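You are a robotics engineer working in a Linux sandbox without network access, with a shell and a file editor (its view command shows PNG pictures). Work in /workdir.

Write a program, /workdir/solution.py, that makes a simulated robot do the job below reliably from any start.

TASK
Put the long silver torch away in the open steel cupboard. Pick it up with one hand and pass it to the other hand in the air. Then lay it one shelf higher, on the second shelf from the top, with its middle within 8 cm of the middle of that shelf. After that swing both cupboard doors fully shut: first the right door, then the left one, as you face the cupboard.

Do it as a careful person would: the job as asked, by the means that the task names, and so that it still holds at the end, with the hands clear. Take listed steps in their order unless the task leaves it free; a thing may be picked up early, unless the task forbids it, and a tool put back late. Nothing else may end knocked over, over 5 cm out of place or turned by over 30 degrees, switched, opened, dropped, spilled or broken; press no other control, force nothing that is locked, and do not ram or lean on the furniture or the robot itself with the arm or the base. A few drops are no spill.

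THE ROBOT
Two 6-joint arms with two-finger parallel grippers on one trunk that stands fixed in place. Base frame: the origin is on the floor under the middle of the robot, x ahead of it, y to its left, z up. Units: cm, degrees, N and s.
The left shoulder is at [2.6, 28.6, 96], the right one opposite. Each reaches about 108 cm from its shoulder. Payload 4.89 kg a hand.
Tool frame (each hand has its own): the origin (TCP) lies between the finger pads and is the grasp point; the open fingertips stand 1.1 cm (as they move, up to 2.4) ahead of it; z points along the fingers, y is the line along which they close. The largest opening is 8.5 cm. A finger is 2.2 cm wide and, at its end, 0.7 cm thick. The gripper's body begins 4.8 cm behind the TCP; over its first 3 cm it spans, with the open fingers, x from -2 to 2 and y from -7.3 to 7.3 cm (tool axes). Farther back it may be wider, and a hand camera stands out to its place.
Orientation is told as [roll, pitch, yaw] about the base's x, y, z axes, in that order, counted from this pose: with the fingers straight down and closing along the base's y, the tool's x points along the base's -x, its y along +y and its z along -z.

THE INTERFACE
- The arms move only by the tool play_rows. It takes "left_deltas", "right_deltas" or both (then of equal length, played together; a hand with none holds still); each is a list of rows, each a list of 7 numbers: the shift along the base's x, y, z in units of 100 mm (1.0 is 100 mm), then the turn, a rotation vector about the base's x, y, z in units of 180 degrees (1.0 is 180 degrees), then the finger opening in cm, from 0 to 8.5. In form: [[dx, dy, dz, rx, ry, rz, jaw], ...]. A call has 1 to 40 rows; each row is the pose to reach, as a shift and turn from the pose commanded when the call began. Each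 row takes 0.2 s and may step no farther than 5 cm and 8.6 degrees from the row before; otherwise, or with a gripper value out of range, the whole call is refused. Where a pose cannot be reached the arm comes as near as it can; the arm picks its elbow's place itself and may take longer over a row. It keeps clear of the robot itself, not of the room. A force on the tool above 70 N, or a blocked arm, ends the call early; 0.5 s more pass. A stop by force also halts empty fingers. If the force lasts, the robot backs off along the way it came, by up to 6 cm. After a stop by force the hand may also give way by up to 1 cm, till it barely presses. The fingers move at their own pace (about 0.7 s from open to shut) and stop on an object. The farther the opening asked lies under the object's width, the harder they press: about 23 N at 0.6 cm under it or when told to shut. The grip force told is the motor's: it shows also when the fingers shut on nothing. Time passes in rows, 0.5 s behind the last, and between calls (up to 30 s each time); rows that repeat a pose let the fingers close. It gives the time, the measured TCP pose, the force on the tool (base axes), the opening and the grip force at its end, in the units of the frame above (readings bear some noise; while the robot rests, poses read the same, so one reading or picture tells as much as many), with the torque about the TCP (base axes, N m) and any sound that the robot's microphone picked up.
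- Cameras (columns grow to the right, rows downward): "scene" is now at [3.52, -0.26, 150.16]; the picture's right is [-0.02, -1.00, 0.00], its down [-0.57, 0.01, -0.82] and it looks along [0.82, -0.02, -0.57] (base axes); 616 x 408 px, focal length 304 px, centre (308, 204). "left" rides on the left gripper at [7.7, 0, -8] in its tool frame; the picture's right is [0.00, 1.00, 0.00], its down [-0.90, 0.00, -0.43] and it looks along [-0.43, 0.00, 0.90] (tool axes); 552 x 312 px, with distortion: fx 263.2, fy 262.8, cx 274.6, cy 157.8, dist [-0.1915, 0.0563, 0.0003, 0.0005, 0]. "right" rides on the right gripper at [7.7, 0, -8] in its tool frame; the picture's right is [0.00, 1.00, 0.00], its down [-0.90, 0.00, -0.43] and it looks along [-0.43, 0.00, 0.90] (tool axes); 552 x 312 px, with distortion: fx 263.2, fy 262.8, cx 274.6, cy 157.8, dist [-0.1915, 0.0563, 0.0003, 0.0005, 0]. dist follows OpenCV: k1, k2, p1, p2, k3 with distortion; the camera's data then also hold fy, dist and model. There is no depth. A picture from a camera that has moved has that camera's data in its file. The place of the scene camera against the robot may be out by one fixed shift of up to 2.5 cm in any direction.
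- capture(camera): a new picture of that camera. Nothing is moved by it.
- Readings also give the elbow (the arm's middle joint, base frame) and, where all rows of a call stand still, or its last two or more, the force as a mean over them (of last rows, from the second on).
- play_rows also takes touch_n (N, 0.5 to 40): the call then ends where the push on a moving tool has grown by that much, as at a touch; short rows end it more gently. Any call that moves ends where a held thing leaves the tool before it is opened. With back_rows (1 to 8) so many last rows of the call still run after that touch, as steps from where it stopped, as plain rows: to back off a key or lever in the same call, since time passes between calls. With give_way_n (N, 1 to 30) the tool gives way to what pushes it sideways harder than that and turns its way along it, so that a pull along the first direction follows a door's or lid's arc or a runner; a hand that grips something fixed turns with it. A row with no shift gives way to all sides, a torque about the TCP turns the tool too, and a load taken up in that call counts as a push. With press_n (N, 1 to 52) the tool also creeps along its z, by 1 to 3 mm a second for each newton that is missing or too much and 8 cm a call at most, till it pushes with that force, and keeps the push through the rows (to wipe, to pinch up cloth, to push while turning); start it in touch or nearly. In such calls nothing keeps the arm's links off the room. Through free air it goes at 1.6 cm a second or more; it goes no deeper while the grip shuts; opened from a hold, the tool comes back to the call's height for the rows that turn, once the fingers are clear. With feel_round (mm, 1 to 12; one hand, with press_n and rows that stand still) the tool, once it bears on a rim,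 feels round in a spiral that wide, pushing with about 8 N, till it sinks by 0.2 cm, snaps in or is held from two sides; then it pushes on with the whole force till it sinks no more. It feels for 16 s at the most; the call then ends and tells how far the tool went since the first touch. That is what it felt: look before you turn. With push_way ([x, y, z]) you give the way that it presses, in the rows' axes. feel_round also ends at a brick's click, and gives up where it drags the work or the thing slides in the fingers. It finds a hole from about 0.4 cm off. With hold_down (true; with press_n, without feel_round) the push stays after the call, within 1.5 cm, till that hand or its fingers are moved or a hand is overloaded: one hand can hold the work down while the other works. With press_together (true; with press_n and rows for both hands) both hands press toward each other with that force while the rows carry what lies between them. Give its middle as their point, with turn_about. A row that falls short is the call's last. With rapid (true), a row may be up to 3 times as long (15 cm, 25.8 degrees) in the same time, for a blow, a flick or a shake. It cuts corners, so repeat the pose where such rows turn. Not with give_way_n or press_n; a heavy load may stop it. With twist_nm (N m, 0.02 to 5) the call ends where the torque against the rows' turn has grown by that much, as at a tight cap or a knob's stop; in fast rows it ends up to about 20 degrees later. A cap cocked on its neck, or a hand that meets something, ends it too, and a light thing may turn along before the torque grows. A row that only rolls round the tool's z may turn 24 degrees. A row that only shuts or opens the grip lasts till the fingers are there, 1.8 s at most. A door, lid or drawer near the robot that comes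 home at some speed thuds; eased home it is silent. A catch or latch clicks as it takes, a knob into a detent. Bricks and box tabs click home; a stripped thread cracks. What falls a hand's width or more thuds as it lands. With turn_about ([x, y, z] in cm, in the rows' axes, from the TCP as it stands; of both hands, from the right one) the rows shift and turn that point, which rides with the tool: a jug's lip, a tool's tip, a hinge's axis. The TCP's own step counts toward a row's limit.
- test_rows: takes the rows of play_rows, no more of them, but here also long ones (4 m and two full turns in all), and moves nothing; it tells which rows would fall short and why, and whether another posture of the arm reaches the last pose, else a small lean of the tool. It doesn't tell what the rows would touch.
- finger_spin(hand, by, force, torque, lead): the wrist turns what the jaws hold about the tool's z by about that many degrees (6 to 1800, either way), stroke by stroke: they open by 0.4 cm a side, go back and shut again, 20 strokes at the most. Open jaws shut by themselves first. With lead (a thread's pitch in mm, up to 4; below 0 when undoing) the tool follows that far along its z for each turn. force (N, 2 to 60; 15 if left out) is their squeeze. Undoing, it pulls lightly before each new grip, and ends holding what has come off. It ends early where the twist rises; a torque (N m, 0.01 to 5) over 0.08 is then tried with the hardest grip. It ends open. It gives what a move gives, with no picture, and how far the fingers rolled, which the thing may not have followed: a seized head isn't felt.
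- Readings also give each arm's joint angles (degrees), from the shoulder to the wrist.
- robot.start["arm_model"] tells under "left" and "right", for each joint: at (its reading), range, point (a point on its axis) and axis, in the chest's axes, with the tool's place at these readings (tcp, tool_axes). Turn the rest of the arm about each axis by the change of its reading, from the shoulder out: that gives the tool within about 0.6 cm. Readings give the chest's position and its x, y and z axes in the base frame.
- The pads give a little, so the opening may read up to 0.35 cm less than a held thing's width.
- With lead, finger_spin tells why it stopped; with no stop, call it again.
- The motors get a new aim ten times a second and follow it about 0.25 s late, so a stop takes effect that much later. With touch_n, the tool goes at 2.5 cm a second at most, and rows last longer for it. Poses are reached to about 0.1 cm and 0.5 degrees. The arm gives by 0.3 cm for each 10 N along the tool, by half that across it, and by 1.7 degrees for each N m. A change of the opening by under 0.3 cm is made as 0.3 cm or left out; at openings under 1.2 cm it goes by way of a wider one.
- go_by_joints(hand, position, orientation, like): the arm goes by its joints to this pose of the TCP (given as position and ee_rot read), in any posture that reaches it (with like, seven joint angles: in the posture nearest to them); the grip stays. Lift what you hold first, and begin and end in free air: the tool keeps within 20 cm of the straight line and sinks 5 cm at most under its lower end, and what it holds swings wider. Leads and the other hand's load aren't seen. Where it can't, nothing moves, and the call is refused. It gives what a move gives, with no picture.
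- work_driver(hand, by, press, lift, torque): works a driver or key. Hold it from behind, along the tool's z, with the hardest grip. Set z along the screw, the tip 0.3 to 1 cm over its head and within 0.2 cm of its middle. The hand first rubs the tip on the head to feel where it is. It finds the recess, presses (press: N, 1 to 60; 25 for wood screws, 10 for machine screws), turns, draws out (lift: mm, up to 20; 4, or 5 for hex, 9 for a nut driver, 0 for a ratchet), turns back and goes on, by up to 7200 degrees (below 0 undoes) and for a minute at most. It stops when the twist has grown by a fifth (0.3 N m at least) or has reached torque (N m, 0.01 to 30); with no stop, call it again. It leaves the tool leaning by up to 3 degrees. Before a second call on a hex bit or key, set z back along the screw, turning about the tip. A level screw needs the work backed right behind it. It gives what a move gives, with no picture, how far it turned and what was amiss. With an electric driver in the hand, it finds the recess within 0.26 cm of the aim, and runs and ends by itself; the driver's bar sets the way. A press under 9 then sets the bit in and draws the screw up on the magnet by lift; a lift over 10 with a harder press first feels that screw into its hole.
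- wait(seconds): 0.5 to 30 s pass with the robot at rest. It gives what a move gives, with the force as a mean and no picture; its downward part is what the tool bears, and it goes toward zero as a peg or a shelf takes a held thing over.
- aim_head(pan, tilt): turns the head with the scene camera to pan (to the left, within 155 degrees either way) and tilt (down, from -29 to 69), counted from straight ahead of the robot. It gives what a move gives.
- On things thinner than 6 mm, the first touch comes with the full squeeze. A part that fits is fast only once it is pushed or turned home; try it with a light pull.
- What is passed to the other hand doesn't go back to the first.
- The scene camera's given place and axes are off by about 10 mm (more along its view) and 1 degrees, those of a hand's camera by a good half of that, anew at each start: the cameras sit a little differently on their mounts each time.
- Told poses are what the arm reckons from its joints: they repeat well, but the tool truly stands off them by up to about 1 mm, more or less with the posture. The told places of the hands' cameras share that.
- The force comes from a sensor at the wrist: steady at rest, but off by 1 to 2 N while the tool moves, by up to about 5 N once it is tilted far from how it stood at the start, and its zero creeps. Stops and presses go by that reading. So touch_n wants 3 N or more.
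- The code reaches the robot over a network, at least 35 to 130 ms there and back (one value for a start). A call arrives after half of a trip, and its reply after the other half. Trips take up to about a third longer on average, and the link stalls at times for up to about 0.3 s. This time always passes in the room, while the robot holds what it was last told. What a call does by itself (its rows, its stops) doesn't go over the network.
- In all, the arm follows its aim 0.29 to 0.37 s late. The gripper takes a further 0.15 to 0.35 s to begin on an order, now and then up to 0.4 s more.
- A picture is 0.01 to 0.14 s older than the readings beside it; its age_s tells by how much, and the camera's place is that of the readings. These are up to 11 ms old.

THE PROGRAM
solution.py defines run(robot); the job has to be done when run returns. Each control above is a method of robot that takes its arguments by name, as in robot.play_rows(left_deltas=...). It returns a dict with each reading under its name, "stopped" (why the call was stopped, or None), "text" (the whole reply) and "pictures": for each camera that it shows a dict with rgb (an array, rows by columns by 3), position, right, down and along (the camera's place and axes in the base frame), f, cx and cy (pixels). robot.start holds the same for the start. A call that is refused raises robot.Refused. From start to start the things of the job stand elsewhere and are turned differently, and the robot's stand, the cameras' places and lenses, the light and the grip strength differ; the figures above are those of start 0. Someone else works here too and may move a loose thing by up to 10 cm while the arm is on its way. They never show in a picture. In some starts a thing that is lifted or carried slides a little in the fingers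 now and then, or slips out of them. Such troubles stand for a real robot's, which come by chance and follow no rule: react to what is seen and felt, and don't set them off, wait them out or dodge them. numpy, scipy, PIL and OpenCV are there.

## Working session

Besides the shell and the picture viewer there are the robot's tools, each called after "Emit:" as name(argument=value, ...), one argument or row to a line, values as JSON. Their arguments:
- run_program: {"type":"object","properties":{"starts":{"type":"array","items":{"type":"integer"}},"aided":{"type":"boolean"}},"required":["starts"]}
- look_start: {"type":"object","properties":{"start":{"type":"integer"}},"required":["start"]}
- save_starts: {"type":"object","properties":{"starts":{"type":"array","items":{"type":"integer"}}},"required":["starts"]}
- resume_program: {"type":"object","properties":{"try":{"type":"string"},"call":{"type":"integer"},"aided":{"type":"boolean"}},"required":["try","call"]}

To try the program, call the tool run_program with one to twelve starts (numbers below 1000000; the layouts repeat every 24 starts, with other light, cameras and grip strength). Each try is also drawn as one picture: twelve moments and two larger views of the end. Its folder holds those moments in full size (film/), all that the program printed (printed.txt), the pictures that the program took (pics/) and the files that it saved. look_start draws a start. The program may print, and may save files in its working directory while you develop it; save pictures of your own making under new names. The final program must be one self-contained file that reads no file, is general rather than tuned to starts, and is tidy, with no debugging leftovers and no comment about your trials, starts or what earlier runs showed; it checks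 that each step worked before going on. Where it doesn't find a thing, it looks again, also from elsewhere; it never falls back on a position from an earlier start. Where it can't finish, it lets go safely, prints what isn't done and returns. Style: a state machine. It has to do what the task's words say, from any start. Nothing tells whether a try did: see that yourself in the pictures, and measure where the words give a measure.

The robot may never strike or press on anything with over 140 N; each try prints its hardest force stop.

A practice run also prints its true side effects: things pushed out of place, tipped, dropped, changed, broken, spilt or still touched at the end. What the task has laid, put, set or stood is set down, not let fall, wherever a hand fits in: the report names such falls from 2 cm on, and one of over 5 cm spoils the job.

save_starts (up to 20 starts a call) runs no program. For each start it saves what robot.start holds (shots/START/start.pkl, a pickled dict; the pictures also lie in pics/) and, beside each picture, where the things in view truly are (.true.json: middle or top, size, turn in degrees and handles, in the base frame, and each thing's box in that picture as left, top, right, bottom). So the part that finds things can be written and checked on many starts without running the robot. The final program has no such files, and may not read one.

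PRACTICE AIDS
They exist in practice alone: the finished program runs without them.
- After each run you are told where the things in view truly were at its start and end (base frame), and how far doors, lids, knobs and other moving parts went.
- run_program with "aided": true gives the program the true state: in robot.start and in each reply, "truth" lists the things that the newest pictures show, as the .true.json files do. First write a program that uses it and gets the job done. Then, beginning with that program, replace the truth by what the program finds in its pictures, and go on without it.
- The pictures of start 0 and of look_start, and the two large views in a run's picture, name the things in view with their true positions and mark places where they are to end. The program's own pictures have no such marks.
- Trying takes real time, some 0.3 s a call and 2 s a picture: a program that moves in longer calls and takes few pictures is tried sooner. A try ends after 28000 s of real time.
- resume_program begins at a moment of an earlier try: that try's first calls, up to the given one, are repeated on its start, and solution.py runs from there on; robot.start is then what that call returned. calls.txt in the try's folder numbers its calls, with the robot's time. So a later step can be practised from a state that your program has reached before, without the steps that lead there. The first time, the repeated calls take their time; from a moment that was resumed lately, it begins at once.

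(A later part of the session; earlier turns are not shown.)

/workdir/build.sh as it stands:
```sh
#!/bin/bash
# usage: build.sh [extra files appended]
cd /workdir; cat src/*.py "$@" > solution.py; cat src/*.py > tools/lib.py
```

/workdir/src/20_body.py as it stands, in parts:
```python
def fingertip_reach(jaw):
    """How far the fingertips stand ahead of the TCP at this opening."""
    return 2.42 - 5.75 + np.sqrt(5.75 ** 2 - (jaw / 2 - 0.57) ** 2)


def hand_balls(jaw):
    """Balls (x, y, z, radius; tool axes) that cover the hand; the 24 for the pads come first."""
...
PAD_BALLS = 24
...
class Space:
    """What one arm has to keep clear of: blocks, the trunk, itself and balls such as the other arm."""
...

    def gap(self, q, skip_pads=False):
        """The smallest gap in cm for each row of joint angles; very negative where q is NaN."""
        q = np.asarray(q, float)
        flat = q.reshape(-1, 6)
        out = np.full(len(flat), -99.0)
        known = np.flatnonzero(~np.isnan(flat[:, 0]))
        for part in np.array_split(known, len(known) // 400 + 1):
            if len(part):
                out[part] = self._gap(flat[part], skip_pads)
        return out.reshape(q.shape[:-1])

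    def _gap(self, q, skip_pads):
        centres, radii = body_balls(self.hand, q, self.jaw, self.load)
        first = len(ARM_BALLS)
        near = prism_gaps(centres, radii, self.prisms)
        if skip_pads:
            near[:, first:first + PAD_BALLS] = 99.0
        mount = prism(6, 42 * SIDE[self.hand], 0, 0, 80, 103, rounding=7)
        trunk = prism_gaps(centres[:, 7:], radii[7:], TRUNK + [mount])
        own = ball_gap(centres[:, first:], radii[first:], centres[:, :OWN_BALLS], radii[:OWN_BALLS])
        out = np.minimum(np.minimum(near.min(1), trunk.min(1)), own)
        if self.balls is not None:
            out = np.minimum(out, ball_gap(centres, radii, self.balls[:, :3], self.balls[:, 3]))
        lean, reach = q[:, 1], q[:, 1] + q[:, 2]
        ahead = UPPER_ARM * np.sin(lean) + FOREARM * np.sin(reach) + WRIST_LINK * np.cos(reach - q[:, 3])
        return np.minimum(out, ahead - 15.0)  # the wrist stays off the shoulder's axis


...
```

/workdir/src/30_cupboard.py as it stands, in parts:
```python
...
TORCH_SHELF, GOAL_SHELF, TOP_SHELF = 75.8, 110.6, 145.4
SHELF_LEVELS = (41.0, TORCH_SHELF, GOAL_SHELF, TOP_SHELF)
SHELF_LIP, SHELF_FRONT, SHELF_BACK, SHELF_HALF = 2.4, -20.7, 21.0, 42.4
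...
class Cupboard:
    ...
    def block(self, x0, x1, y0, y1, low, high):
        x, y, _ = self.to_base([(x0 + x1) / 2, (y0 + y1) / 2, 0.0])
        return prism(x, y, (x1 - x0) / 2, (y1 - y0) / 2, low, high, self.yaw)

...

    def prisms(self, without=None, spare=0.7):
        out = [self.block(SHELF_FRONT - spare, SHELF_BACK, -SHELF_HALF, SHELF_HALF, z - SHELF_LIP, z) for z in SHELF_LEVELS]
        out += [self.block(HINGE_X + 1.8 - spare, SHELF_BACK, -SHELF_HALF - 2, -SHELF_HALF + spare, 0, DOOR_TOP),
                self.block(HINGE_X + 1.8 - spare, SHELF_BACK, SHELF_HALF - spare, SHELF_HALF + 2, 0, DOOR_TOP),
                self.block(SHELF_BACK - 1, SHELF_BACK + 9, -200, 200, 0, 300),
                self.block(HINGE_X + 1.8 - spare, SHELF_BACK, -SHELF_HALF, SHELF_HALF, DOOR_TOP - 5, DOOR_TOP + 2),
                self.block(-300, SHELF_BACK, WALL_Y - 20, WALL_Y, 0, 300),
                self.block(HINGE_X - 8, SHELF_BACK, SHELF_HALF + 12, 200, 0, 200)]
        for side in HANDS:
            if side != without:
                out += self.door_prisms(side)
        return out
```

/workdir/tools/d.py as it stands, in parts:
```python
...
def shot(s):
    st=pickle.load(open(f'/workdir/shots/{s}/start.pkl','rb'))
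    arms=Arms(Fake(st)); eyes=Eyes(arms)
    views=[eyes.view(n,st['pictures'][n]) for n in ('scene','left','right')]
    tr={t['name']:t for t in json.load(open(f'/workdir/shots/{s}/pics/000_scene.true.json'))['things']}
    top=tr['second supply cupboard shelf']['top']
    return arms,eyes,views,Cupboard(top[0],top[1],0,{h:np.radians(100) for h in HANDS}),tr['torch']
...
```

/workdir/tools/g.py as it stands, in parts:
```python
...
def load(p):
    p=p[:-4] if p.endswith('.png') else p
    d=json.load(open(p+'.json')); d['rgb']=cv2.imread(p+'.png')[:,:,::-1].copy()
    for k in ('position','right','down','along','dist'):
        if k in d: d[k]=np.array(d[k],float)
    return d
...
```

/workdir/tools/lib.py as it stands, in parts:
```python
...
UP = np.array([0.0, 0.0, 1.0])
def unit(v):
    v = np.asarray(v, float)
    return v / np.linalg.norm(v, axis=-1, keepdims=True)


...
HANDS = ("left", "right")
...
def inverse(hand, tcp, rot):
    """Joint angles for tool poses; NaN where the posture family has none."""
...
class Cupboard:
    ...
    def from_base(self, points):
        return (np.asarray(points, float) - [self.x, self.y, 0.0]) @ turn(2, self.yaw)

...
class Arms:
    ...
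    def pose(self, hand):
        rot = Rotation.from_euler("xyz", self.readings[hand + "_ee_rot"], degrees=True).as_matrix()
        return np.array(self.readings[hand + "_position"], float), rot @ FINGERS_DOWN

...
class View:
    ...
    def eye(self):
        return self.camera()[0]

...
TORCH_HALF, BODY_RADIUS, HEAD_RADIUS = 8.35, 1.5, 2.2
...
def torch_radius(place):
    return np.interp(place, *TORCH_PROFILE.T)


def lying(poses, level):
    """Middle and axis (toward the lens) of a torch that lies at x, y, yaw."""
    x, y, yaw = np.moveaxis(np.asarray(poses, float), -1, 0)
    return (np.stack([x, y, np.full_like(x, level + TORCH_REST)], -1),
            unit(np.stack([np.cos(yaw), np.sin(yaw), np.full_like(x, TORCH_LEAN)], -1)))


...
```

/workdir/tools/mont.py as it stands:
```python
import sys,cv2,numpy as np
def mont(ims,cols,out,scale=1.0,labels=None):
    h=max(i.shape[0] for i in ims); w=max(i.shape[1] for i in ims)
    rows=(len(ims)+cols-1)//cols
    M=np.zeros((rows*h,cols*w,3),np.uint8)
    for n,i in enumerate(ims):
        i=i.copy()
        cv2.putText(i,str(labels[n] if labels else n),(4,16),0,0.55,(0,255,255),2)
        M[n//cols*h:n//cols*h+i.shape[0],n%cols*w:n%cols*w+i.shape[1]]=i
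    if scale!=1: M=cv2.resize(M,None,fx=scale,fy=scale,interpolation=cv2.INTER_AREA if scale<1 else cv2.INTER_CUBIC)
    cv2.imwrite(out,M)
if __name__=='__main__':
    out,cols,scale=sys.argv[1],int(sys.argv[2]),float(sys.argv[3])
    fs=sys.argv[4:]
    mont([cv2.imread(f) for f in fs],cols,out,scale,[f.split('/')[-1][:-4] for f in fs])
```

```bash
cd /workdir && cat src/55_fit.py src/60_things.py
```

```text
# ---------------------------------------------------------------- finding the cupboard

MOUNT_SPREAD = {"scene": np.array([1.5, 1.5, 1.8, 0.015, 0.015, 0.015]),
                "left": np.array([0.35, 0.35, 0.55, 0.01, 0.01, 0.007])}
MOUNT_SPREAD["right"] = MOUNT_SPREAD["left"]
# Outline of one open finger: two ends (tool x, y beyond the pad's face, z beyond the tip) and a number of points.
FINGER_EDGES = [((1.1, 0.0, -0.39), (1.1, 0.51, -0.36), 3), ((-0.5, 0.0, 0.02), (0.625, 0.0, 0.0), 4),
                ((-1.13, 0.0, -3.47), (-1.13, 0.0, -0.62), 8), ((0.65, 1.34, -2.16), (0.65, 1.34, -3.26), 5),
                ((1.95, 0.46, -4.61), (1.95, 0.61, -4.81), 3), ((1.95, 0.64, -4.92), (1.95, 0.64, -5.14), 2),
                ((0.65, 1.87, -4.18), (0.65, 2.36, -4.36), 4), ((1.35, 2.57, -4.7), (1.35, 2.79, -4.87), 3),
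                ((1.35, 2.92, -5.28), (1.35, 2.8, -6.38), 8), ((1.95, -1.7, -6.45), (1.95, -1.35, -6.05), 4)]


def cupboard_edges(cupboard, eye):
    """Points on the edges that face the eye, and the direction of each."""
    rot = turn(2, cupboard.yaw)
    lines = []
    for z in SHELF_LEVELS:
        lines.append((cupboard.to_base([[SHELF_FRONT, m * (SHELF_HALF - 3), z - SHELF_LIP] for m in (-1, 1)]), 22, True))
        for m in (-1, 1):
            lines.append((cupboard.to_base([[x, m * SHELF_HALF, z] for x in (SHELF_FRONT + 2, SHELF_BACK - 12)]), 5,
                          eye[2] > z + 10))
    lines.append((cupboard.to_base([[SILL_X, m * (SHELF_HALF - 3), SILL_Z] for m in (-1, 1)]), 10, True))
    for side in HANDS:
        hinge, along, out = cupboard.door_axes(side, cupboard.doors[side])
        for face, way in ((hinge + DOOR_FRONT * out, out), (hinge + DOOR_BACK * out, -out)):
            edge = face + DOOR_WIDTH * along
            faced = (eye - face) @ way > 0
            lines.append(([face + 3 * along + DOOR_FOOT * UP, edge - 2 * along + DOOR_FOOT * UP], 10, faced))
            lines.append(([edge + (DOOR_FOOT + 3) * UP, edge + (DOOR_TOP - 3) * UP], 36, faced != ((eye - edge) @ along > 0)))
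    points = np.vstack([np.linspace(*ends, count) for ends, count, _ in lines])
    ways = np.vstack([np.tile(unit(ends[1] - ends[0]), (count, 1)) for ends, count, _ in lines])
    return points, ways, np.concatenate([np.full(count, faced) for _, count, faced in lines])


def finger_edges(view):
    """Points on the outline of the fingers that a hand camera sees, and the direction of each."""
    tcp, rot, jaw = view.tool
    points, ways = [], []
    for a, b, count in FINGER_EDGES:
        for s in (-1, 1):
            line = (np.linspace(a, b, count) + [0, jaw / 2, fingertip_reach(jaw)]) * [1, s, 1]
            points.append(line)
            ways.append(np.tile(unit(line[-1] - line[0]), (count, 1)))
    return tcp + np.vstack(points) @ rot.T, np.vstack(ways) @ rot.T


def edge_normals(view, points, ways):
    pixels = view.project(points)
    along = unit(view.project(points + 0.05 * ways) - pixels + 1e-9)
    return pixels, along[..., ::-1] * [1, -1]


def edge_match(view, pixels, normals, blur, soft):
    """From -1 to 1: how well the picture has an edge with this normal at each pixel."""
    slope = view.sample(view.slopes(blur), pixels)
    across = (slope * normals).sum(-1) ** 2
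    whole = (slope ** 2).sum(-1)
    return (2 * across - whole) / (whole + soft ** 2)


def climb(score, start, spread, rng, rounds=7, count=150):
    """Looks for a higher score near the start by sampling ever closer to the best so far."""
    best, shape = np.array(start, float), np.diag(np.asarray(spread, float))
    for _ in range(rounds):
        trials = best + rng.normal(size=(count, len(best))) @ shape
        trials[0] = best
        values = score(trials)
        order = np.argsort(-values)
        best, top = trials[order[0]], values[order[0]]
        elite = trials[order[:count // 10]] - best
        shape = np.linalg.cholesky(0.6 * elite.T @ elite / len(elite) + 0.2 * shape.T @ shape).T
    return best, top


def find_fingers(views, rng):
    """Corrects one hand camera until its open fingers are where its views show them; gives the match."""
    face = np.array([(x, s * JAW_OPEN / 2, fingertip_reach(JAW_OPEN) - back)
                     for s in (-1, 1) for x in (-0.9, -0.1, 0.7) for back in (0.6, 1.4, 2.2)])
    outlines = []
    for view in views:
        tcp, rot, _ = view.tool
        points, ways = finger_edges(view)
        outward = edge_normals(view, points, ways)[1] * np.sign((points - tcp) @ rot[:, 1])[:, None]
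        dark = np.clip((np.median(view.light) - view.light) / 0.4, 0, 1)
        outlines.append((view, np.vstack([points, tcp + face @ rot.T]), outward, dark))

    def score(shifts, blur):
        total = 0.0
        for view, points, outward, dark in outlines:
            pixels = view.project(points - (shifts @ view.told_axes)[:, None], np.r_[0, 0, 0, view.mount[3:]])
            slope = view.sample(view.slopes(blur), pixels[:, :len(outward)])
            edge = ((slope * outward).sum(-1) / np.sqrt((slope ** 2).sum(-1) + 0.08 ** 2)).clip(0, 1) ** 3
            total += edge.sum(1) / np.maximum(view.inside(pixels[:, :len(outward)]).sum(1), 50)
            total += 0.4 * view.sample(dark, pixels[:, len(outward):]).mean(1)
        return total / len(views)

    across, deep = np.arange(-1.4, 1.41, 0.1), np.arange(-2.2, 2.21, 0.2)
    grid = np.stack(np.meshgrid(across, across, deep), -1).reshape(-1, 3)
    scores, found = score(grid, 2.5), []
    for _ in range(6):
        start = grid[scores.argmax()]
        scores[np.abs(grid - start).max(1) < 0.35] = -9.0
        found.append(climb(lambda s: score(s, 1.5), start, [0.08, 0.08, 0.12], rng, 5, 100))
    views[0].mount[:3], top = max(found, key=lambda f: f[1])
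    return top


def nearest_edges(view, pixels, normals, reach):
    """For each pixel, the offset along its normal to the likeliest edge, and that edge's strength."""
    offsets = np.arange(-reach - 0.5, reach + 0.51, 0.5)
    beside = np.array([-2.0, 0.0, 2.0])[:, None, None, None] * (normals[:, None, ::-1] * [1, -1])
    slope = view.sample(view.slopes(0.9), pixels[:, None] + offsets[:, None] * normals[:, None] + beside).mean(0)
    across = np.abs((slope * normals[:, None]).sum(-1))
    middle = across[:, 1:-1]
    peaks = (middle >= across[:, :-2]) & (middle > across[:, 2:]) & (middle > 0.85 * np.linalg.norm(slope, axis=-1)[:, 1:-1])
    worth = np.sqrt(middle) * peaks * np.exp(-(offsets[1:-1] / reach) ** 2)
    rows, best = np.arange(len(pixels)), worth.argmax(1) + 1
    before, top, after = (across[rows, best + k] for k in (-1, 0, 1))
    fine = 0.25 * (before - after) / np.minimum(before - 2 * top + after, -1e-6)
    return offsets[best] + np.clip(fine, -0.25, 0.25), top * (worth.max(1) > 0)


def fit_cupboard(cupboard, views, mounts, reaches):
    """Refines the cupboard's place, its doors' angles and the cameras' corrections; gives the share of edges found."""
    names = sorted({view.name for view in views})
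    state = np.concatenate([[cupboard.x, cupboard.y, cupboard.yaw], [cupboard.doors[s] for s in HANDS]]
                           + [mounts[name] for name in names])
    expected = np.concatenate([state[:5], np.zeros(6 * len(names))])
    spread = np.concatenate([[10.0, 10.0, 0.1, 0.1, 0.1]] + [MOUNT_SPREAD[name] for name in names])

    def model(view, values):
        place = Cupboard(*values[:3], dict(zip(HANDS, values[3:5])))
        points, ways, faced = cupboard_edges(place, view.eye)
        if view.tool and view.tool[2] > JAW_OPEN - 0.3:
            near, near_ways = finger_edges(view)
            return np.vstack([points, near]), np.vstack([ways, near_ways]), faced
        return points, ways, faced

    depths = [view.depths(cupboard.prisms(spare=0.0)) for view in views]
    found = 0.0
    for reach in reaches:
        normal_matrix, pull = np.diag(spread ** -2.0), (expected - state) / spread ** 2
        hits = []
        for view, depth in zip(views, depths):
            first = 5 + 6 * names.index(view.name)
            points, ways, faced = model(view, state)
            seen = view.shows(points, depth, 9.0)
            seen[:len(faced)] &= faced
            seen[len(faced):] = True
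            pixels, normals = edge_normals(view, points[seen], ways[seen])
            own = np.flatnonzero(seen) >= len(faced)
            offsets, strength = nearest_edges(view, pixels, normals, reach)
            if own.any():
                offsets[own], strength[own] = nearest_edges(view, pixels[own], normals[own], 2.5)
            slopes = np.zeros((len(pixels), len(state)))
            for i in [0, 1, 2, 3, 4] + list(range(first, first + 6)):
                nudged = state.copy()
                nudged[i] += 1e-4
                moved = view.project((model(view, nudged)[0] if i < 5 else points)[seen], nudged[first:first + 6])
                slopes[:, i] = ((moved - pixels) * normals).sum(1) / 1e-4
            doubt = np.where(own, 2.5, reach)
            weight = np.clip(strength / 0.08, 0, 1) ** 2 / (1 + (offsets / (0.6 * doubt)) ** 2) ** 2 / (0.5 + 0.3 * doubt) ** 2
            normal_matrix += slopes.T @ (slopes * weight[:, None])
            pull += slopes.T @ (offsets * weight)
            hits.append(((strength > 0.03) & (np.abs(offsets) < 1.5))[~own])
        state += np.linalg.solve(normal_matrix, pull)
        for i, name in enumerate(names):
            mounts[name][:] = state[5 + 6 * i:11 + 6 * i]
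        found = np.concatenate(hits).mean()
    cupboard.x, cupboard.y, cupboard.yaw = state[:3]
    cupboard.doors = dict(zip(HANDS, state[3:5]))
    return found


def locate_cupboard(views, mounts):
    """Searches the views for the open cupboard; None if they do not show it."""
    def match(points, ways, blur):
        return sum(edge_match(view, *edge_normals(view, points, ways), blur, 0.1).sum(-1) for view in views)

    wide = dict.fromkeys(HANDS, np.radians(100.0))
    places = np.array([(x, y, 0.0) for x in np.arange(76.0, 132.0, 2.0) for y in np.arange(-50.0, 51.0, 2.0)])
    best = (-np.inf,)
    for yaw in np.radians(np.arange(-24.0, 25.0, 3.0)):
        points, ways, faced = cupboard_edges(Cupboard(0.0, 0.0, yaw, wide), turn(2, yaw) @ [-95.0, 0.0, 140.0])
        scores = match(points[faced][::2] + places[:, None], ways[faced][::2], 3.5)
        best = max(best, (scores.max(), *places[scores.argmax(), :2], yaw))
    cupboard = Cupboard(*best[1:], wide)
    for side in HANDS:
        scores = {}
        for angle in np.radians(np.arange(60.0, 106.0)):
            cupboard.doors[side] = angle
            points, ways, faced = cupboard_edges(cupboard, views[0].eye)
            scores[angle] = match(points[faced], ways[faced], 3.0)
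        cupboard.doors[side] = max(scores, key=scores.get)
    found = fit_cupboard(cupboard, views, mounts, (12, 10, 8, 6, 6, 5, 4, 4, 3, 3, 2.5, 2.5))
    return cupboard if found > 0.6 else None

# ---------------------------------------------------------------- finding the things on the shelves

# The torch from its tail to its lens: place along the axis from the middle, and radius.
TORCH_HALF, BODY_RADIUS, HEAD_RADIUS = 8.35, 1.5, 2.2
TORCH_PROFILE = np.array([(-TORCH_HALF, 1.45), (-6.4, BODY_RADIUS), (2.2, BODY_RADIUS), (3.9, HEAD_RADIUS),
                          (TORCH_HALF, HEAD_RADIUS)])
TORCH_LEAN, TORCH_REST = 0.057, 1.98  # how it lies: the slope of its axis and the height of its middle
BIN_HALF, BIN_HEIGHT = np.array([11.75, 7.5]), 12.5
ROUND_THINGS = {TORCH_SHELF: (2.9, 3.5, 7.8), GOAL_SHELF: (5.6, 5.6, 7.5)}  # coloured radius, radius, height


def torch_radius(place):
    return np.interp(place, *TORCH_PROFILE.T)


def lying(poses, level):
    """Middle and axis (toward the lens) of a torch that lies at x, y, yaw."""
    x, y, yaw = np.moveaxis(np.asarray(poses, float), -1, 0)
    return (np.stack([x, y, np.full_like(x, level + TORCH_REST)], -1),
            unit(np.stack([np.cos(yaw), np.sin(yaw), np.full_like(x, TORCH_LEAN)], -1)))


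def torch_balls(middle, axis):
    places = np.array([-7.1, -5.6, -4.1, -2.6, -1.1, 0.4, 1.9, 3.3, 4.9, 6.5])
    return np.column_stack([middle + places[:, None] * axis, torch_radius(places) + 0.1])


def torch_outline(middle, axis, eye):
    """Points on the torch's outline as the eye sees it, and the direction of the outline at each."""
    places = np.array([-7.4, -5.6, -4.3, -3.0, -1.7, -0.4, 0.8, 1.8, 2.7, 3.4, 4.5, 5.6, 6.7, 7.8])
    flare = (torch_radius(places + 0.1) - torch_radius(places - 0.1)) / 0.2
    middle, axis = middle[..., None, :], axis[..., None, :]
    sideways = np.cross(axis, middle - eye)
    far = np.linalg.norm(sideways, axis=-1, keepdims=True)
    sideways = sideways / far
    third = np.cross(axis, sideways)
    radii = torch_radius(places)[:, None]
    radii = radii / np.sqrt(np.maximum(1 - (radii / far) ** 2, 0.1))
    points = [middle + places[:, None] * axis + s * radii * sideways for s in (-1, 1)]
    ways = [axis + s * flare[:, None] * sideways for s in (-1, 1)]
    angles = np.radians([-45.0, -15.0, 15.0, 45.0])[:, None]
    for end, radius in ((-TORCH_HALF, 1.25), (TORCH_HALF, 2.1)):
        sight = middle + end * axis - eye
        rim = third * -np.sign((third * sight).sum(-1, keepdims=True) * (end * axis * sight).sum(-1, keepdims=True))
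        points.append(middle + end * axis + radius * (np.cos(angles) * rim + np.sin(angles) * sideways))
        ways.append(np.cos(angles) * sideways - np.sin(angles) * rim)
    return np.concatenate(points, -2), np.concatenate(ways, -2)


def torch_match(view, usable, middle, axis, coarse):
    """How well each torch's outline is in the picture, where it is usable; coarse is the blur in cm."""
    far = np.linalg.norm(middle.reshape(-1, 3).mean(0) - view.eye)
    blur = float(np.clip(np.round(2 * coarse * view.focal[0] / far) / 2, 1.0, 7.0))
    pixels, normals = edge_normals(view, *torch_outline(middle, axis, view.eye))
    return (edge_match(view, pixels, normals, blur, 0.08) * view.sample(usable, pixels)).mean(-1)


def shelf_grid(cupboard, level, step, front=0.0):
    xs, ys = np.arange(SHELF_FRONT + front, SHELF_BACK - 1, step), np.arange(1 - SHELF_HALF, SHELF_HALF - 1, step)
    return cupboard.to_base(np.stack(np.meshgrid(xs, ys, [level]), -1).reshape(-1, 3))


def shelf_pixels(view, cupboard, level, things=(), wide=False):
    """1 where the picture shows that shelf and none of the robot or the things; wide takes in its front too."""
    rays = cv2.resize(view.rays(), tuple(map(int, view.size)))
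    far = (level - view.eye[2]) / np.minimum(rays[..., 2], -1e-3)
    spot = cupboard.from_base(view.eye + far[..., None] * rays)
    on = (spot[..., 0] > SHELF_FRONT + (-14.0 if wide else 0.7)) & (spot[..., 0] < SHELF_BACK + 6) & (np.abs(spot[..., 1]) < SHELF_HALF + 3)
    on &= (view.depths(cupboard.prisms(spare=0.0) + list(things)) > far - 5.0) & (view.eye[2] > level)
    return cv2.erode(on.astype(np.float32), np.ones((3, 3)), borderValue=0)


def find_torch(views, cupboard, level, things, rng):
    """The torch's x, y and yaw on a shelf and its match; None where the views do not show it."""
    grid = shelf_grid(cupboard, level + TORCH_REST, 0.9, -1.0)
    masks, busy = [], np.zeros(len(grid))
    for view in views:
        coloured = cv2.dilate(np.maximum(*view.tints()), np.ones((5, 5)))
        small = [t[:2] + [t[2] * 0.95, t[3] * 0.95] + t[4:7] + [t[7] * 0.85] for t in things]
        masks.append(shelf_pixels(view, cupboard, level, small) * (1 - coloured))
        slope = np.linalg.norm(view.slopes(1.0), axis=-1)
        span_px = 1.5 * view.focal[0] / np.linalg.norm(grid.mean(0) - view.eye)
        busy += view.sample(cv2.GaussianBlur(slope ** 2 / (slope ** 2 + 0.1 ** 2) * masks[-1], (0, 0), span_px), view.project(grid))

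    def score(poses, coarse):
        return sum(torch_match(view, mask, *lying(poses, level), coarse) for view, mask in zip(views, masks))

    spots = grid[np.argsort(-busy)[:700], :2]
    poses = np.array([(x, y, yaw) for yaw in np.radians(np.arange(0.0, 360.0, 9.0)) for x, y in spots])
    scores = np.concatenate([score(part, 0.45) for part in np.array_split(poses, 10)])
    found = []
    for _ in range(5):
        pose = poses[scores.argmax()]
        scores[(np.hypot(*(poses - pose)[:, :2].T) < 2.5) & (np.abs(wrap(poses[:, 2] - pose[2])) < 0.5)] = -9.0
        for start in (pose, pose + [0.0, 0.0, np.pi]):
            near, _ = climb(lambda p: score(p, 0.3), start, [0.8, 0.8, 0.1], rng, 4, 100)
            found.append(climb(lambda p: score(p, 0.1), near, [0.2, 0.2, 0.03], rng, 5, 100))
    pose = max(found, key=lambda f: f[1])[0]
    return pose, [float(torch_match(view, mask, *lying(pose, level), 0.1)) for view, mask in zip(views, masks)]


def find_bin(views, depths, blues, cupboard, rng):
    """The blue bin on the torch's shelf as a block, or None."""
    half = BIN_HALF - 0.5
    rim = [(x, s * half[1], 0.4) for x in np.linspace(-half[0], half[0], 7) for s in (-1, 1)]
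    rim += [(s * half[0], y, 0.4) for y in np.linspace(-half[1], half[1], 5) for s in (-1, 1)]
    rim += [(x, s * half[1], BIN_HEIGHT - 0.6) for x in np.linspace(-4.0, half[0], 5) for s in (-1, 1)]
    rim += [(-half[0], s * half[1], z) for z in (2.5, 5.0) for s in (-1, 1)]
    around = [(-half[0] - 1.6, y, 0.0) for y in np.linspace(-half[1], half[1], 8)]
    around += [(x, s * (half[1] + 1.6), 0.0) for x in np.linspace(-half[0], -4.0, 4) for s in (-1, 1)]
    signs = np.repeat([1.0, -1.0], [len(rim), len(around)])
    filled = [ndimage.binary_fill_holes(blue > 0.5).astype(np.float32) for blue in blues]

    def score(poses):
        points = np.array(rim + around) @ np.swapaxes(turn(2, poses[:, 2]), 1, 2)
        points = points + np.column_stack([poses[:, :2], np.full(len(poses), TORCH_SHELF)])[:, None]
        return sum((view.shows(points, depth) * signs * (2 * view.sample(mask, view.project(points)) - 1)).mean(1)
                   for view, depth, mask in zip(views, depths, filled))

    poses = np.array([(x, y, cupboard.yaw + yaw) for x, y, _ in shelf_grid(cupboard, 0.0, 1.5, 4.0) for yaw in (-0.3, 0.0, 0.3)])
    pose, top = climb(score, poses[score(poses).argmax()], [1.0, 1.0, 0.1], rng)
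    return prism(*pose[:2], *BIN_HALF, TORCH_SHELF, TORCH_SHELF + BIN_HEIGHT, pose[2]) if top > 0.45 else None


def round_match(view, depth, tint, spots, level):
    """How well a coloured upright cylinder shows at each spot, and how much of it could be seen."""
    radius, outer, height = ROUND_THINGS[level]
    toward = unit((view.eye - spots) * [1, 1, 0])[:, None]
    beside = np.cross(UP, toward)
    angles, highs = (a.reshape(-1, 1) for a in np.meshgrid(np.radians([-60, -30, 0, 30, 60]), [1.0, 2.5, 4.0, 5.2]))
    inner = spots[:, None] + radius * (np.cos(angles) * toward + np.sin(angles) * beside) + highs * UP
    around = np.array([(0, 1, 2), (0, -1, 2), (0, 1, 4), (0, -1, 4), (1, 0, 0), (0.8, 0.6, 0), (0.8, -0.6, 0), (0, 0, height)])
    rest = spots[:, None] + (outer + 0.3) * (around[:, :1] * toward + around[:, 1:2] * beside) + around[:, 2:] * UP
    seen = view.shows(inner, depth, 1.0)
    spill = (view.shows(rest, depth, 1.0) * view.sample(tint, view.project(rest))).mean(1)
    return (seen * (1.5 * view.sample(tint, view.project(inner)) - 0.5)).mean(1) - 0.7 * spill, seen.mean(1)


def find_things(views, cupboard, known, rng):
    """The bin, the spools and the tape as blocks; known ones stay where the views cannot tell."""
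    depths = [view.depths(cupboard.prisms(spare=0.0)) for view in views]
    tints = [view.tints() for view in views]
    old_bin = [t for t in known if not t[7]]
    new_bin = find_bin(views, depths, [blue for blue, _ in tints], cupboard, rng)
    things = [new_bin] if new_bin else old_bin
    depths = [np.minimum(depth, view.depths(things, [])) for view, depth in zip(views, depths)]
    blanks = [(view.depths(things, []) > 900).astype(np.float32) for view in views]
    for level, (_, radius, height) in ROUND_THINGS.items():
        grid = shelf_grid(cupboard, level, 0.6, 1.0)
        for colour in (0, 1):
            def score(spots):
                return sum(round_match(view, depth, tint[colour] * blank, spots, level)[0]
                           for view, depth, tint, blank in zip(views, depths, tints, blanks))

            scores = score(grid)
            while scores.max() > 0.5:
                x, y, _ = grid[scores.argmax()]
                things.append(prism(x, y, 0.0, 0.0, level, level + height, rounding=radius))
                scores[np.hypot(grid[:, 0] - x, grid[:, 1] - y) < 2 * radius] = -9.0
    for thing in known:
        spot = np.array([[thing[0], thing[1], thing[4]]])
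        if thing[7] and not any(t[7] and t[4] == thing[4] and np.hypot(t[0] - thing[0], t[1] - thing[1]) < thing[7] for t in things):
            looks = [round_match(view, depth, np.maximum(*tint), spot, thing[4]) for view, depth, tint in zip(views, depths, tints)]
            if not any(seen[0] > 0.7 and match[0] < -0.2 for match, seen in looks):
                things.append(thing)
    return things
```

```bash
cd /workdir && cat dev/explore1.py tools/d.py && ls runs dev tools
```

```text
def lens_pose(eye, at, up):
    along = unit(at - eye); right = unit(np.cross(along, up)); down = np.cross(along, right)
    rot = np.array([right, down, along]).T @ LENS_AXES
    rot = Rotation.from_matrix(rot).as_matrix()
    return eye - rot @ LENS_PLACE, rot

def run(robot):
    import time
    arms = Arms(robot); rng = np.random.default_rng(0)
    tr = {t['name']: t for t in robot.start['truth']}
    top = tr['second supply cupboard shelf']['top']
    cup = Cupboard(top[0], top[1], 0, {h: np.radians(100) for h in HANDS})
    c = np.array(tr['torch']['centre'])
    prisms = cup.prisms() + [cup.block(-14, 20, 14, 42, 75, 90), cup.block(-14, 20, -42, -10, 75, 85), cup.block(-20, 20, 14, 42, 110, 119)]
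    def go(hand, tcp, rot):
        oc, orad = body_balls(OTHER[hand], arms.joints(OTHER[hand]), 8.5)
        sp = Space(hand, prisms, 8.5, balls=np.column_stack([oc, orad + 2]))
        q = inverse(hand, tcp, rot); print(hand, np.degrees(q).round(), sp.gap(q))
        if sp.gap(q) < 1: return False
        t = time.time(); path = find_path(sp, arms.joints(hand), q, rng); print('plan', time.time() - t, path and len(path))
        if path is None: return False
        print(arms.follow(hand, path), (arms.pose(hand)[0] - tcp).round(2), np.degrees(arms.joints(hand) - q).round(1), arms.readings['clock'])
        return True
    for hand, off in [('right', [-35, -5, 30]), ('right', [-14, 0, 14]), ('right', [-4, 0, 17]), ('right', [-17, 0, 13])]:
        if go(hand, *lens_pose(c + off, c, UP)):
            robot.capture(camera=hand)
    robot.capture(camera='left'); robot.capture(camera='scene')
    for j in (5.5, 3.0, 0.0):
        arms.grip('right', j); print(arms.width('right'), arms.readings['clock']); robot.capture(camera='right')
    for t in robot.capture(camera='right')['truth']:
        if t['name'] in ('parts bin','lacing cord spool','torch'): print(t)
import sys,json,pickle,time
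sys.path.insert(0,'/workdir/tools')
from lib import *
from mont import mont
np.set_printoptions(precision=2,suppress=True,linewidth=170)
class Fake:
    def __init__(s,st): s.start=st
def shot(s):
    st=pickle.load(open(f'/workdir/shots/{s}/start.pkl','rb'))
    arms=Arms(Fake(st)); eyes=Eyes(arms)
    views=[eyes.view(n,st['pictures'][n]) for n in ('scene','left','right')]
    tr={t['name']:t for t in json.load(open(f'/workdir/shots/{s}/pics/000_scene.true.json'))['things']}
    top=tr['second supply cupboard shelf']['top']
    return arms,eyes,views,Cupboard(top[0],top[1],0,{h:np.radians(100) for h in HANDS}),tr['torch']
def big(v,s=2,gain=None):
    im=v.rgb[:,:,::-1]; gain=gain or 110/np.median(im)
    return cv2.resize(np.clip(im*gain,0,255).astype(np.uint8),None,fx=s,fy=s,interpolation=cv2.INTER_CUBIC)
def dots(im,px,s=2,c=(0,255,0),r=1):
    for p in np.reshape(px,(-1,2)):
        if np.isfinite(p).all() and p[0]>-50 and np.abs(p).max()<5000: cv2.circle(im,tuple(int(round(x)) for x in ((p+.5)*s-.5)*8),int(r*8),c,-1,cv2.LINE_AA,3)
    return im
def draw_things(im,v,things,s):
    for x,y,hx,hy,lo,hi,yaw,r in things:
        a=np.linspace(0,6.283,28)
        if r: P=np.array([(x+r*np.cos(t),y+r*np.sin(t),z) for t in a for z in(lo,hi)])
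        else:
            c=np.array([(-1,-1),(1,-1),(1,1),(-1,1),(-1,-1)])*[hx,hy]; e=np.vstack([np.linspace(c[i],c[i+1],10) for i in range(4)])@turn(2,yaw)[:2,:2].T+[x,y]
            P=np.array([(*p,z) for p in e for z in(lo,hi)])
        dots(im,v.project(P),s,(0,255,255),0.8)
    return im
dev:
explore1.py
things.pkl

runs:
002_start1
004_start4
005_start1
006_start25

tools:
d.py
fing.py
fing2.py
fitdims.py
fitdims2.py
g.py
lib.py
mont.py
t_loc.py
t_things.py
```

View /workdir/start0/pics/000_scene.png

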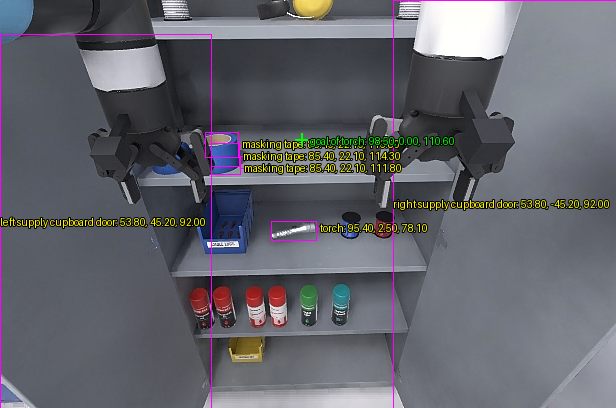

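```bash
cd /workdir && cat > tools/t_list.py <<'E'
from d import *
things=pickle.load(open('/workdir/dev/things.pkl','rb'))
for s in range(24):
    arms,eyes,views,cup,t=shot(s)
    c=np.array(t['centre'])
    print(s,'cup',round(cup.x,1),round(cup.y,1),'torch',c[:2].round(1),'cupfr',cup.from_base(c)[:2].round(1),'yaw',t['yaw'], 'spools',[tuple(cup.from_base([p[0],p[1],0])[:2].round(0).astype(int).tolist()) for p in things[s] if p[7] and p[4]<100], 'L',arms.pose('left')[0].round(0),'R',arms.pose('right')[0].round(0))
E
cd tools && python t_list.py; cat ../shots/0/pics/000_scene.true.json | head -c 5000
```

```text
0 cup 98.5 0.0 torch [95.4  2.5] cupfr [-3.1  2.5] yaw -75.0 spools [(-3, -19), (-3, -32)] L [ 44.  18. 127.] R [ 36. -15. 131.]
1 cup 98.5 0.0 torch [87.1  3.5] cupfr [-11.4   3.5] yaw 91.0 spools [(-10, -11), (-11, -24)] L [ 35.  17. 133.] R [ 35. -16. 133.]
2 cup 98.5 0.0 torch [83.  -2.7] cupfr [-15.5  -2.7] yaw -25.0 spools [(-11, -14), (-11, -27)] L [ 43.  21. 127.] R [ 36. -13. 126.]
3 cup 103.5 -5.0 torch [ 96.9 -25. ] cupfr [ -6.6 -20. ] yaw -124.0 spools [(9, -19), (8, -31)] L [ 37.  12. 129.] R [ 34. -19. 132.]
4 cup 98.5 30.0 torch [102.5  23. ] cupfr [ 4. -7.] yaw 143.0 spools [(-10, -26), (-11, -38)] L [ 28.  38. 130.] R [ 38. -28. 123.]
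5 cup 98.5 5.0 torch [84.4  0.7] cupfr [-14.1  -4.3] yaw 14.0 spools [(-18, -19), (-19, -31)] L [ 34.  19. 134.] R [ 36. -14. 127.]
6 cup 98.5 10.0 torch [96.9 18.6] cupfr [-1.6  8.6] yaw 0.0 spools [(-11, -12), (-11, -24)] L [ 32.  22. 132.] R [ 38.  -7. 127.]
7 cup 93.5 0.0 torch [78.8 11.9] cupfr [-14.7  11.9] yaw 180.0 spools [(-11, -25), (-11, -37)] L [ 35.  17. 132.] R [ 37. -11. 134.]
8 cup 103.5 -5.0 torch [103.9   5.2] cupfr [ 0.4 10.2] yaw -162.0 spools [(-11, -8), (-10, -21)] L [ 35.  16. 132.] R [ 42. -23. 127.]
9 cup 98.5 0.0 torch [103.5  -4.8] cupfr [ 5.  -4.8] yaw -118.0 spools [(-11, -9), (-11, -22)] L [ 43.  19. 127.] R [ 42. -21. 127.]
10 cup 98.5 0.0 torch [99.  1.] cupfr [0.5 1. ] yaw -12.0 spools [(-11, -9), (-11, -22)] L [ 34.  18. 131.] R [ 42. -22. 127.]
11 cup 98.5 0.0 torch [85.5 -0.8] cupfr [-13.   -0.8] yaw 167.0 spools [(-11, -14), (-11, -27)] L [ 44.  18. 127.] R [ 36. -14. 127.]
12 cup 98.5 -5.0 torch [81.4 18.7] cupfr [-17.1  23.7] yaw 113.0 spools [(-10, -15), (-11, -27)] L [ 36.  15. 131.] R [ 42. -21. 127.]
13 cup 98.5 0.0 torch [97.2 -4. ] cupfr [-1.3 -4. ] yaw 102.0 spools [(-5, -18), (-5, -31)] L [ 36.  14. 134.] R [ 37. -13. 127.]
14 cup 103.5 5.0 torch [87.5 10.5] cupfr [-16.    5.5] yaw -90.0 spools [(5, -19), (4, -31)] L [ 42.  21. 127.] R [ 36. -14. 132.]
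15 cup 98.5 0.0 torch [99.8  3.6] cupfr [1.3 3.6] yaw 174.0 spools [(-14, -19), (-15, -31)] L [ 36.  15. 133.] R [ 37. -13. 127.]
16 cup 98.5 0.0 torch [95.6 -9.6] cupfr [-2.9 -9.6] yaw -88.0 spools [(-14, -20), (-14, -32)] L [ 43.  20. 127.] R [ 36. -14. 133.]
17 cup 98.5 0.0 torch [83.6  8.9] cupfr [-14.9   8.9] yaw 159.0 spools [(-18, -19), (-18, -32)] L [ 34.  19. 130.] R [ 43. -19. 127.]
18 cup 98.5 0.0 torch [85.4 11. ] cupfr [-13.1  11. ] yaw 8.0 spools [(-11, -23), (-11, -35)] L [ 35.  16. 131.] R [ 37. -12. 127.]
19 cup 103.5 5.0 torch [99.6  9.2] cupfr [-3.9  4.2] yaw -78.0 spools [(-14, -19), (-14, -31)] L [ 36.  16. 132.] R [ 37. -13. 127.]
20 cup 108.5 30.0 torch [112.2  34.6] cupfr [3.7 4.6] yaw 139.0 spools [(-10, -8), (-10, -21)] L [ 30.  36. 135.] R [ 51. -28. 123.]
21 cup 98.5 0.0 torch [82.1 -2.1] cupfr [-16.4  -2.1] yaw 51.0 spools [(3, -19), (2, -31)] L [ 36.  15. 134.] R [ 43. -20. 127.]
22 cup 108.5 30.0 torch [112.5  35. ] cupfr [4. 5.] yaw -169.0 spools [(-14, -19), (-14, -31)] L [ 30.  36. 136.] R [ 51. -28. 123.]
23 cup 98.5 0.0 torch [83.2  6.3] cupfr [-15.3   6.3] yaw -26.0 spools [(0, -19), (0, -31)] L [ 44.  18. 127.] R [ 35. -16. 129.]
{"time_s": 0.0, "things": [{"name": "torch", "centre": [95.4, 2.5, 78.1], "size": [16.7, 4.4, 4.4], "yaw": -75.0, "tilt": 0, "foot_top_z": [75.8, 80.3], "handles": [[94.7, 4.7, 77.6]], "box": [271, 221, 316, 240]}, {"name": "second supply cupboard shelf", "top": [98.5, 0.0, 110.6], "size": [84.0, 40.6], "yaw": -90.0}, {"name": "right supply cupboard door", "centre": [53.8, -45.2, 92.0], "handles": [[38.3, -52.9, 105.0]], "moves": "turns", "axis": [0.0, 0.0, 1.0], "pivot": [74.8, -42.4, 92.0], "now": 100.0, "shut_open": [0.0, 105.0], "box": [393, 0, 616, 408]}, {"name": "left supply cupboard door", "centre":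 [53.8, 45.2, 92.0], "handles": [[38.3, 52.9, 105.0]], "moves": "turns", "axis": [0.0, 0.0, -1.0], "pivot": [74.8, 42.4, 92.0], "now": 100.0, "shut_open": [0.0, 105.0], "box": [0, 34, 211, 408]}, {"name": "masking tape", "centre": [85.4, 22.1, 116.8], "size": [11.2, 11.2, 2.5], "yaw": -78.0, "tilt": 0, "foot_top_z": [115.6, 118.1], "box": [205, 132, 238, 157]}, {"name": "masking tape", "centre": [85.4, 22.1, 114.3], "size": [11.2, 11.2, 2.5], "yaw": -78.0, "tilt": 0, "foot_top_z": [113.1, 115.6], "box": [211, 143, 239, 166]}, {"name": "masking tape", "centre": [85.4, 22.1, 111.8], "size": [11.2, 11.2, 2.5], "yaw": -78.0, "tilt": 0, "foot_top_z": [110.6, 113.1], "box": [211, 157, 240, 174]}]}
```

```bash
cd /workdir && python - <<'E'
import re
p='src/30_cupboard.py'; s=open(p).read()
s=s.replace('''    def prisms(self, without=None, spare=0.7):
        out = [self.block(SHELF_FRONT - spare, SHELF_BACK, -SHELF_HALF, SHELF_HALF, z - SHELF_LIP, z) for z in SHELF_LEVELS]
''','''    def prisms(self, without=None, spare=0.7, worked=None):
        """Its blocks, but for one door; the shelf that is worked on is thinned, since a hand has to come near it."""
        out = [self.block(SHELF_FRONT - spare, SHELF_BACK, -SHELF_HALF, SHELF_HALF, z - SHELF_LIP, z - 2.3 * (z == worked))
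               for z in SHELF_LEVELS]
''')
open(p,'w').write(s)
p='src/20_body.py'; s=open(p).read()
s=s.replace('def gap(self, q, skip_pads=False):','def gap(self, q):').replace('self._gap(flat[part], skip_pads)','self._gap(flat[part])').replace('def _gap(self, q, skip_pads):','def _gap(self, q):')
s=s.replace('''        if skip_pads:
            near[:, first:first + PAD_BALLS] = 99.0
''','')
open(p,'w').write(s)
E
cat > src/70_holds.py <<'E'

# ---------------------------------------------------------------- holds on the torch
# A hold is the place gripped along the torch, how far ahead of the TCP that place lies,
# and the torch's angle from the tool's x toward its z.

def held(hold, tcp, rot):
    """Middle and axis of the torch in a hand."""
    place, depth, angle = np.moveaxis(np.asarray(hold, float), -1, 0)[..., None]
    axis = np.cos(angle) * rot[..., 0] + np.sin(angle) * rot[..., 2]
    return tcp + depth * rot[..., 2] - place * axis, axis


def hold_pose(hold, middle, axis, side):
    """The tool's pose for a hold, with the hand on this side of the torch."""
    place, depth, angle = np.moveaxis(np.asarray(hold, float), -1, 0)[..., None]
    side = unit(side - (side * axis).sum(-1, keepdims=True) * axis) * np.sign(np.cos(angle))
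    x, z = np.cos(angle) * axis + np.sin(angle) * side, np.sin(angle) * axis - np.cos(angle) * side
    return middle + place * axis - depth * z, np.stack([x, np.cross(z, x), z], -1)


def from_above(axis, roll):
    return np.cos(roll)[..., None] * UP + np.sin(roll)[..., None] * np.cross(axis, UP)


def torch_gaps(balls, middle, axis):
    """Gap of each ball to the torch."""
    offsets = balls[:, :3] - middle[..., None, :]
    along = (offsets * axis[..., None, :]).sum(-1)
    out = np.sqrt(np.maximum((offsets ** 2).sum(-1) - along ** 2, 0)) - torch_radius(along)
    over = np.abs(along) - TORCH_HALF
    return np.hypot(np.maximum(out, 0), np.maximum(over, 0)) + np.minimum(np.maximum(out, over), 0) - balls[:, 3]


def lowest(tcp, rot, jaw):
    """Height of the hand's lowest point."""
    balls = hand_balls(jaw)
    return tcp[..., 2] + (rot[..., 2, :] @ balls[:, :3].T - balls[:, 3]).min(-1)


def hold_measures(holds, width):
    """How far the pads reach past the torch's axis, the ends of their line of touch, and the room for the rest of the hand."""
    place, depth, angle = holds.T
    across, along = np.abs(np.cos(angle)) + 1e-6, np.abs(np.sin(angle)) + 1e-6
    ahead = fingertip_reach(width) - depth
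    ends = np.column_stack([-np.minimum(1.1 / across, (3.75 - ahead) / along), np.minimum(1.1 / across, ahead / along)])
    ends = np.sort(place[:, None] + ends * np.where(np.sin(angle) < 0, -1, 1)[:, None], axis=1)
    room = torch_gaps(hand_balls(width)[PAD_BALLS:], *held(holds, np.zeros(3), np.eye(3))).min(-1)
    return ahead * across + 1.1 * along, ends, room
E
./build.sh; cat > tools/t_reach.py <<'E'
from d import *
things=pickle.load(open('/workdir/dev/things.pkl','rb'))
rng=np.random.default_rng(0)
def cands(hand,cup,th,pose,level,N,width,jaw):
    lo,hi=(-7.5,1.0) if width<4 else (5.2,7.2)
    tilt=rng.uniform(-1.15,1.15,N); flip=rng.integers(2,size=N)
    holds=np.column_stack([rng.uniform(lo,hi,N),np.zeros(N),np.where(flip,np.pi-tilt,tilt)])
    roll=rng.uniform(-.7,.7,N)
    m,a=lying(pose,level); side=from_above(a,roll)
    tcp,rot=hold_pose(holds,m,a,side)
    low=np.minimum(lowest(tcp,rot,width),lowest(tcp,rot,jaw))
    holds[:,1]=np.maximum((level+0.25-low)/-rot[:,2,2],0.6)
    tcp,rot=hold_pose(holds,m,a,side)
    bite,ends,room=hold_measures(holds,width)
    ok=(bite>0.6)&(room>0.2)&(ends[:,0]>(-8.3 if width<4 else 4.0))&(ends[:,1]<(2.0 if width<4 else 8.3))&(ends[:,1]-ends[:,0]>1.5)
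    q=inverse(hand,tcp,rot); q[~ok]=np.nan
    g=Space(hand,cup.prisms(worked=level)+th,jaw).gap(q)
    return holds,roll,bite,g,q,tilt
for s in range(24):
    arms,eyes,views,cup,t=shot(s)
    yaw=np.radians(t['yaw']); c=np.array(t['centre'])
    pose=np.array([c[0],c[1],yaw]); out=f'{s:2d}'
    t0=time.time()
    for hand in HANDS:
        out+=' | '+hand[0]
        for width,jaw in ((3.0,4.6),(4.4,6.0)):
            holds,roll,bite,g,q,tilt=cands(hand,cup,things[s],pose,TORCH_SHELF,12000,width,jaw)
            ok=g>1.0
            if ok.any():
                k=np.argmax(np.where(ok,np.minimum(bite,1.3)*3-np.abs(tilt)*.5-0.2*np.abs(holds[:,0]+1)+np.minimum(g,2.3),-99))
                out+=f' n={ok.sum():4d} s{holds[k,0]:4.1f} t{np.degrees(tilt[k]):3.0f} r{np.degrees(roll[k]):3.0f} b{bite[k]:.1f} g{g[k]:.1f};'
            else: out+=f' none {g.max():5.1f}'.ljust(35)+';'
    print(out,round(time.time()-t0,1))
E
cd tools && python t_reach.py
```

```text
 0 | l n= 403 s-1.0 t 25 r  0 b1.6 g2.3; n= 540 s 5.3 t 27 r 10 b1.5 g2.7; | r n= 247 s-0.4 t-30 r 16 b1.2 g2.5; n= 498 s 5.7 t-28 r 19 b1.3 g2.3; 0.4
 1 | l n= 936 s-0.9 t-34 r -6 b1.5 g2.6; n=1008 s 5.2 t 24 r-15 b1.3 g2.5; | r n= 392 s-0.9 t 25 r -0 b1.6 g2.5; n=1231 s 5.3 t 27 r -7 b1.7 g2.7; 0.9
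 2 | l n=1183 s-1.1 t 21 r -3 b1.5 g2.7; n= 666 s 5.2 t 22 r-16 b1.3 g2.1; | r n=2097 s-1.0 t 17 r  4 b1.5 g2.4; n=1167 s 5.3 t 24 r-15 b1.3 g2.1; 1.0
 3 | l none -99.0                        ; none -99.0                        ; | r n= 121 s-1.0 t-18 r 27 b0.6 g2.0; n= 448 s 5.8 t 23 r 16 b1.3 g2.3; 0.6
 4 | l n= 874 s-1.0 t-33 r -8 b1.4 g2.6; n=2102 s 5.3 t-29 r 18 b1.3 g2.4; | r none -99.0                        ; none -99.0                        ; 0.4
 5 | l n=1768 s-1.0 t 20 r -5 b1.4 g2.6; n=1870 s 5.2 t 25 r -8 b1.6 g2.4; | r n= 990 s-0.9 t 20 r  2 b1.5 g2.3; n=1034 s 5.3 t 23 r 16 b1.3 g2.3; 0.7
 6 | l n= 852 s-1.1 t 25 r -1 b1.6 g2.3; n= 444 s 5.3 t 25 r  1 b1.9 g2.5; | r n= 148 s-5.3 t 52 r  2 b1.3 g2.6; none -99.0                        ; 0.3
 7 | l n= 939 s-1.0 t-29 r -1 b1.6 g2.7; n=2364 s 5.2 t-17 r-17 b1.3 g2.6; | r n=1093 s-1.0 t-27 r -9 b1.4 g2.4; n=2715 s 5.2 t-17 r 13 b1.5 g2.4; 1.1
 8 | l n=  37 s-0.8 t-49 r 10 b1.3 g2.0; n=1117 s 5.3 t-33 r  2 b1.9 g2.7; | r none -99.0                        ; n= 987 s 5.4 t-32 r-17 b1.3 g2.6; 0.3
 9 | l none -99.0                        ; none -99.0                        ; | r n= 108 s-1.1 t-44 r 12 b1.3 g2.4; n=  27 s 5.3 t-29 r  4 b1.8 g1.4; 0.2
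10 | l n= 689 s-1.0 t 29 r  0 b1.6 g2.3; none  -0.7                        ; | r n= 666 s-1.2 t 30 r -2 b1.6 g2.5; n=  21 s 5.4 t 35 r 21 b1.1 g1.9; 0.3
11 | l n= 931 s-1.1 t-30 r -8 b1.4 g2.6; n=2038 s 5.3 t-18 r-13 b1.5 g2.3; | r n=1353 s-1.0 t-31 r -9 b1.4 g2.6; n=2672 s 5.3 t-20 r-16 b1.3 g2.6; 0.7
12 | l n=  37 s 0.7 t -1 r-25 b0.7 g1.9; n= 382 s 6.8 t 18 r-18 b1.3 g2.0; | r n= 141 s 0.7 t-21 r-24 b0.9 g2.3; n= 791 s 5.4 t -7 r-18 b1.2 g2.3; 1.1
13 | l n= 155 s-0.0 t-32 r-11 b1.4 g2.6; n= 973 s 5.4 t-31 r-17 b1.3 g2.6; | r n= 145 s-0.0 t 27 r-13 b1.3 g2.4; n= 646 s 5.3 t 28 r-16 b1.3 g2.6; 0.4
14 | l n=1155 s-0.8 t 26 r  7 b1.4 g2.4; n=2162 s 5.2 t 24 r -1 b1.9 g2.3; | r n= 905 s-0.9 t-31 r 11 b1.3 g2.3; n=1704 s 5.3 t-29 r 16 b1.3 g2.4; 1.1
15 | l n= 390 s-0.9 t-33 r -1 b1.6 g2.6; n=1644 s 5.3 t-32 r -6 b1.8 g2.4; | r n=  90 s-1.1 t-44 r-11 b1.3 g2.3; n=1528 s 5.3 t-31 r-17 b1.3 g2.6; 0.4
16 | l n= 232 s-1.7 t 29 r 13 b1.2 g2.2; n=   7 s 5.2 t 24 r 28 b0.7 g2.5; | r n= 383 s-2.7 t-31 r 10 b1.3 g2.3; n= 411 s 5.3 t 27 r 16 b1.3 g2.6; 0.4
17 | l n= 819 s-0.9 t-28 r-10 b1.4 g2.6; n=1711 s 5.2 t-17 r-11 b1.5 g2.7; | r n=1267 s-0.9 t-27 r -8 b1.4 g2.6; n=2935 s 5.4 t-12 r-17 b1.3 g2.4; 0.7
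18 | l n=1858 s-1.0 t 21 r -2 b1.5 g2.7; n= 613 s 5.3 t 24 r 16 b1.3 g2.3; | r n=1771 s-0.9 t 22 r -7 b1.4 g2.6; n= 730 s 5.5 t 24 r 16 b1.3 g2.3; 0.7
19 | l n= 202 s-1.1 t 26 r  4 b1.5 g2.6; n= 511 s 5.4 t 25 r 13 b1.4 g2.5; | r none -99.0                        ; n=   4 s 6.9 t-14 r 32 b0.6 g2.5; 0.3
20 | l n=  38 s-0.0 t-44 r-16 b1.2 g2.5; n= 513 s 5.3 t-30 r-15 b1.4 g2.4; | r none -99.0                        ; none -99.0                        ; 0.2
21 | l n=2382 s-0.9 t 18 r -8 b1.3 g2.6; n=2064 s 5.2 t 22 r-13 b1.4 g2.6; | r n=1872 s-1.0 t 20 r -5 b1.4 g2.5; n=1963 s 5.2 t 21 r-13 b1.4 g2.4; 0.9
22 | l n=  40 s 0.0 t-42 r 14 b1.3 g2.5; n=1322 s 5.3 t-30 r 14 b1.5 g2.3; | r none -99.0                        ; none -99.0                        ; 0.2
23 | l n=1686 s-1.0 t 21 r  5 b1.4 g2.7; n=1492 s 5.2 t 24 r 10 b1.5 g2.6; | r n=2152 s-1.1 t 21 r  7 b1.4 g2.6; n=1617 s 5.3 t 24 r  9 b1.6 g2.4; 0.8
```

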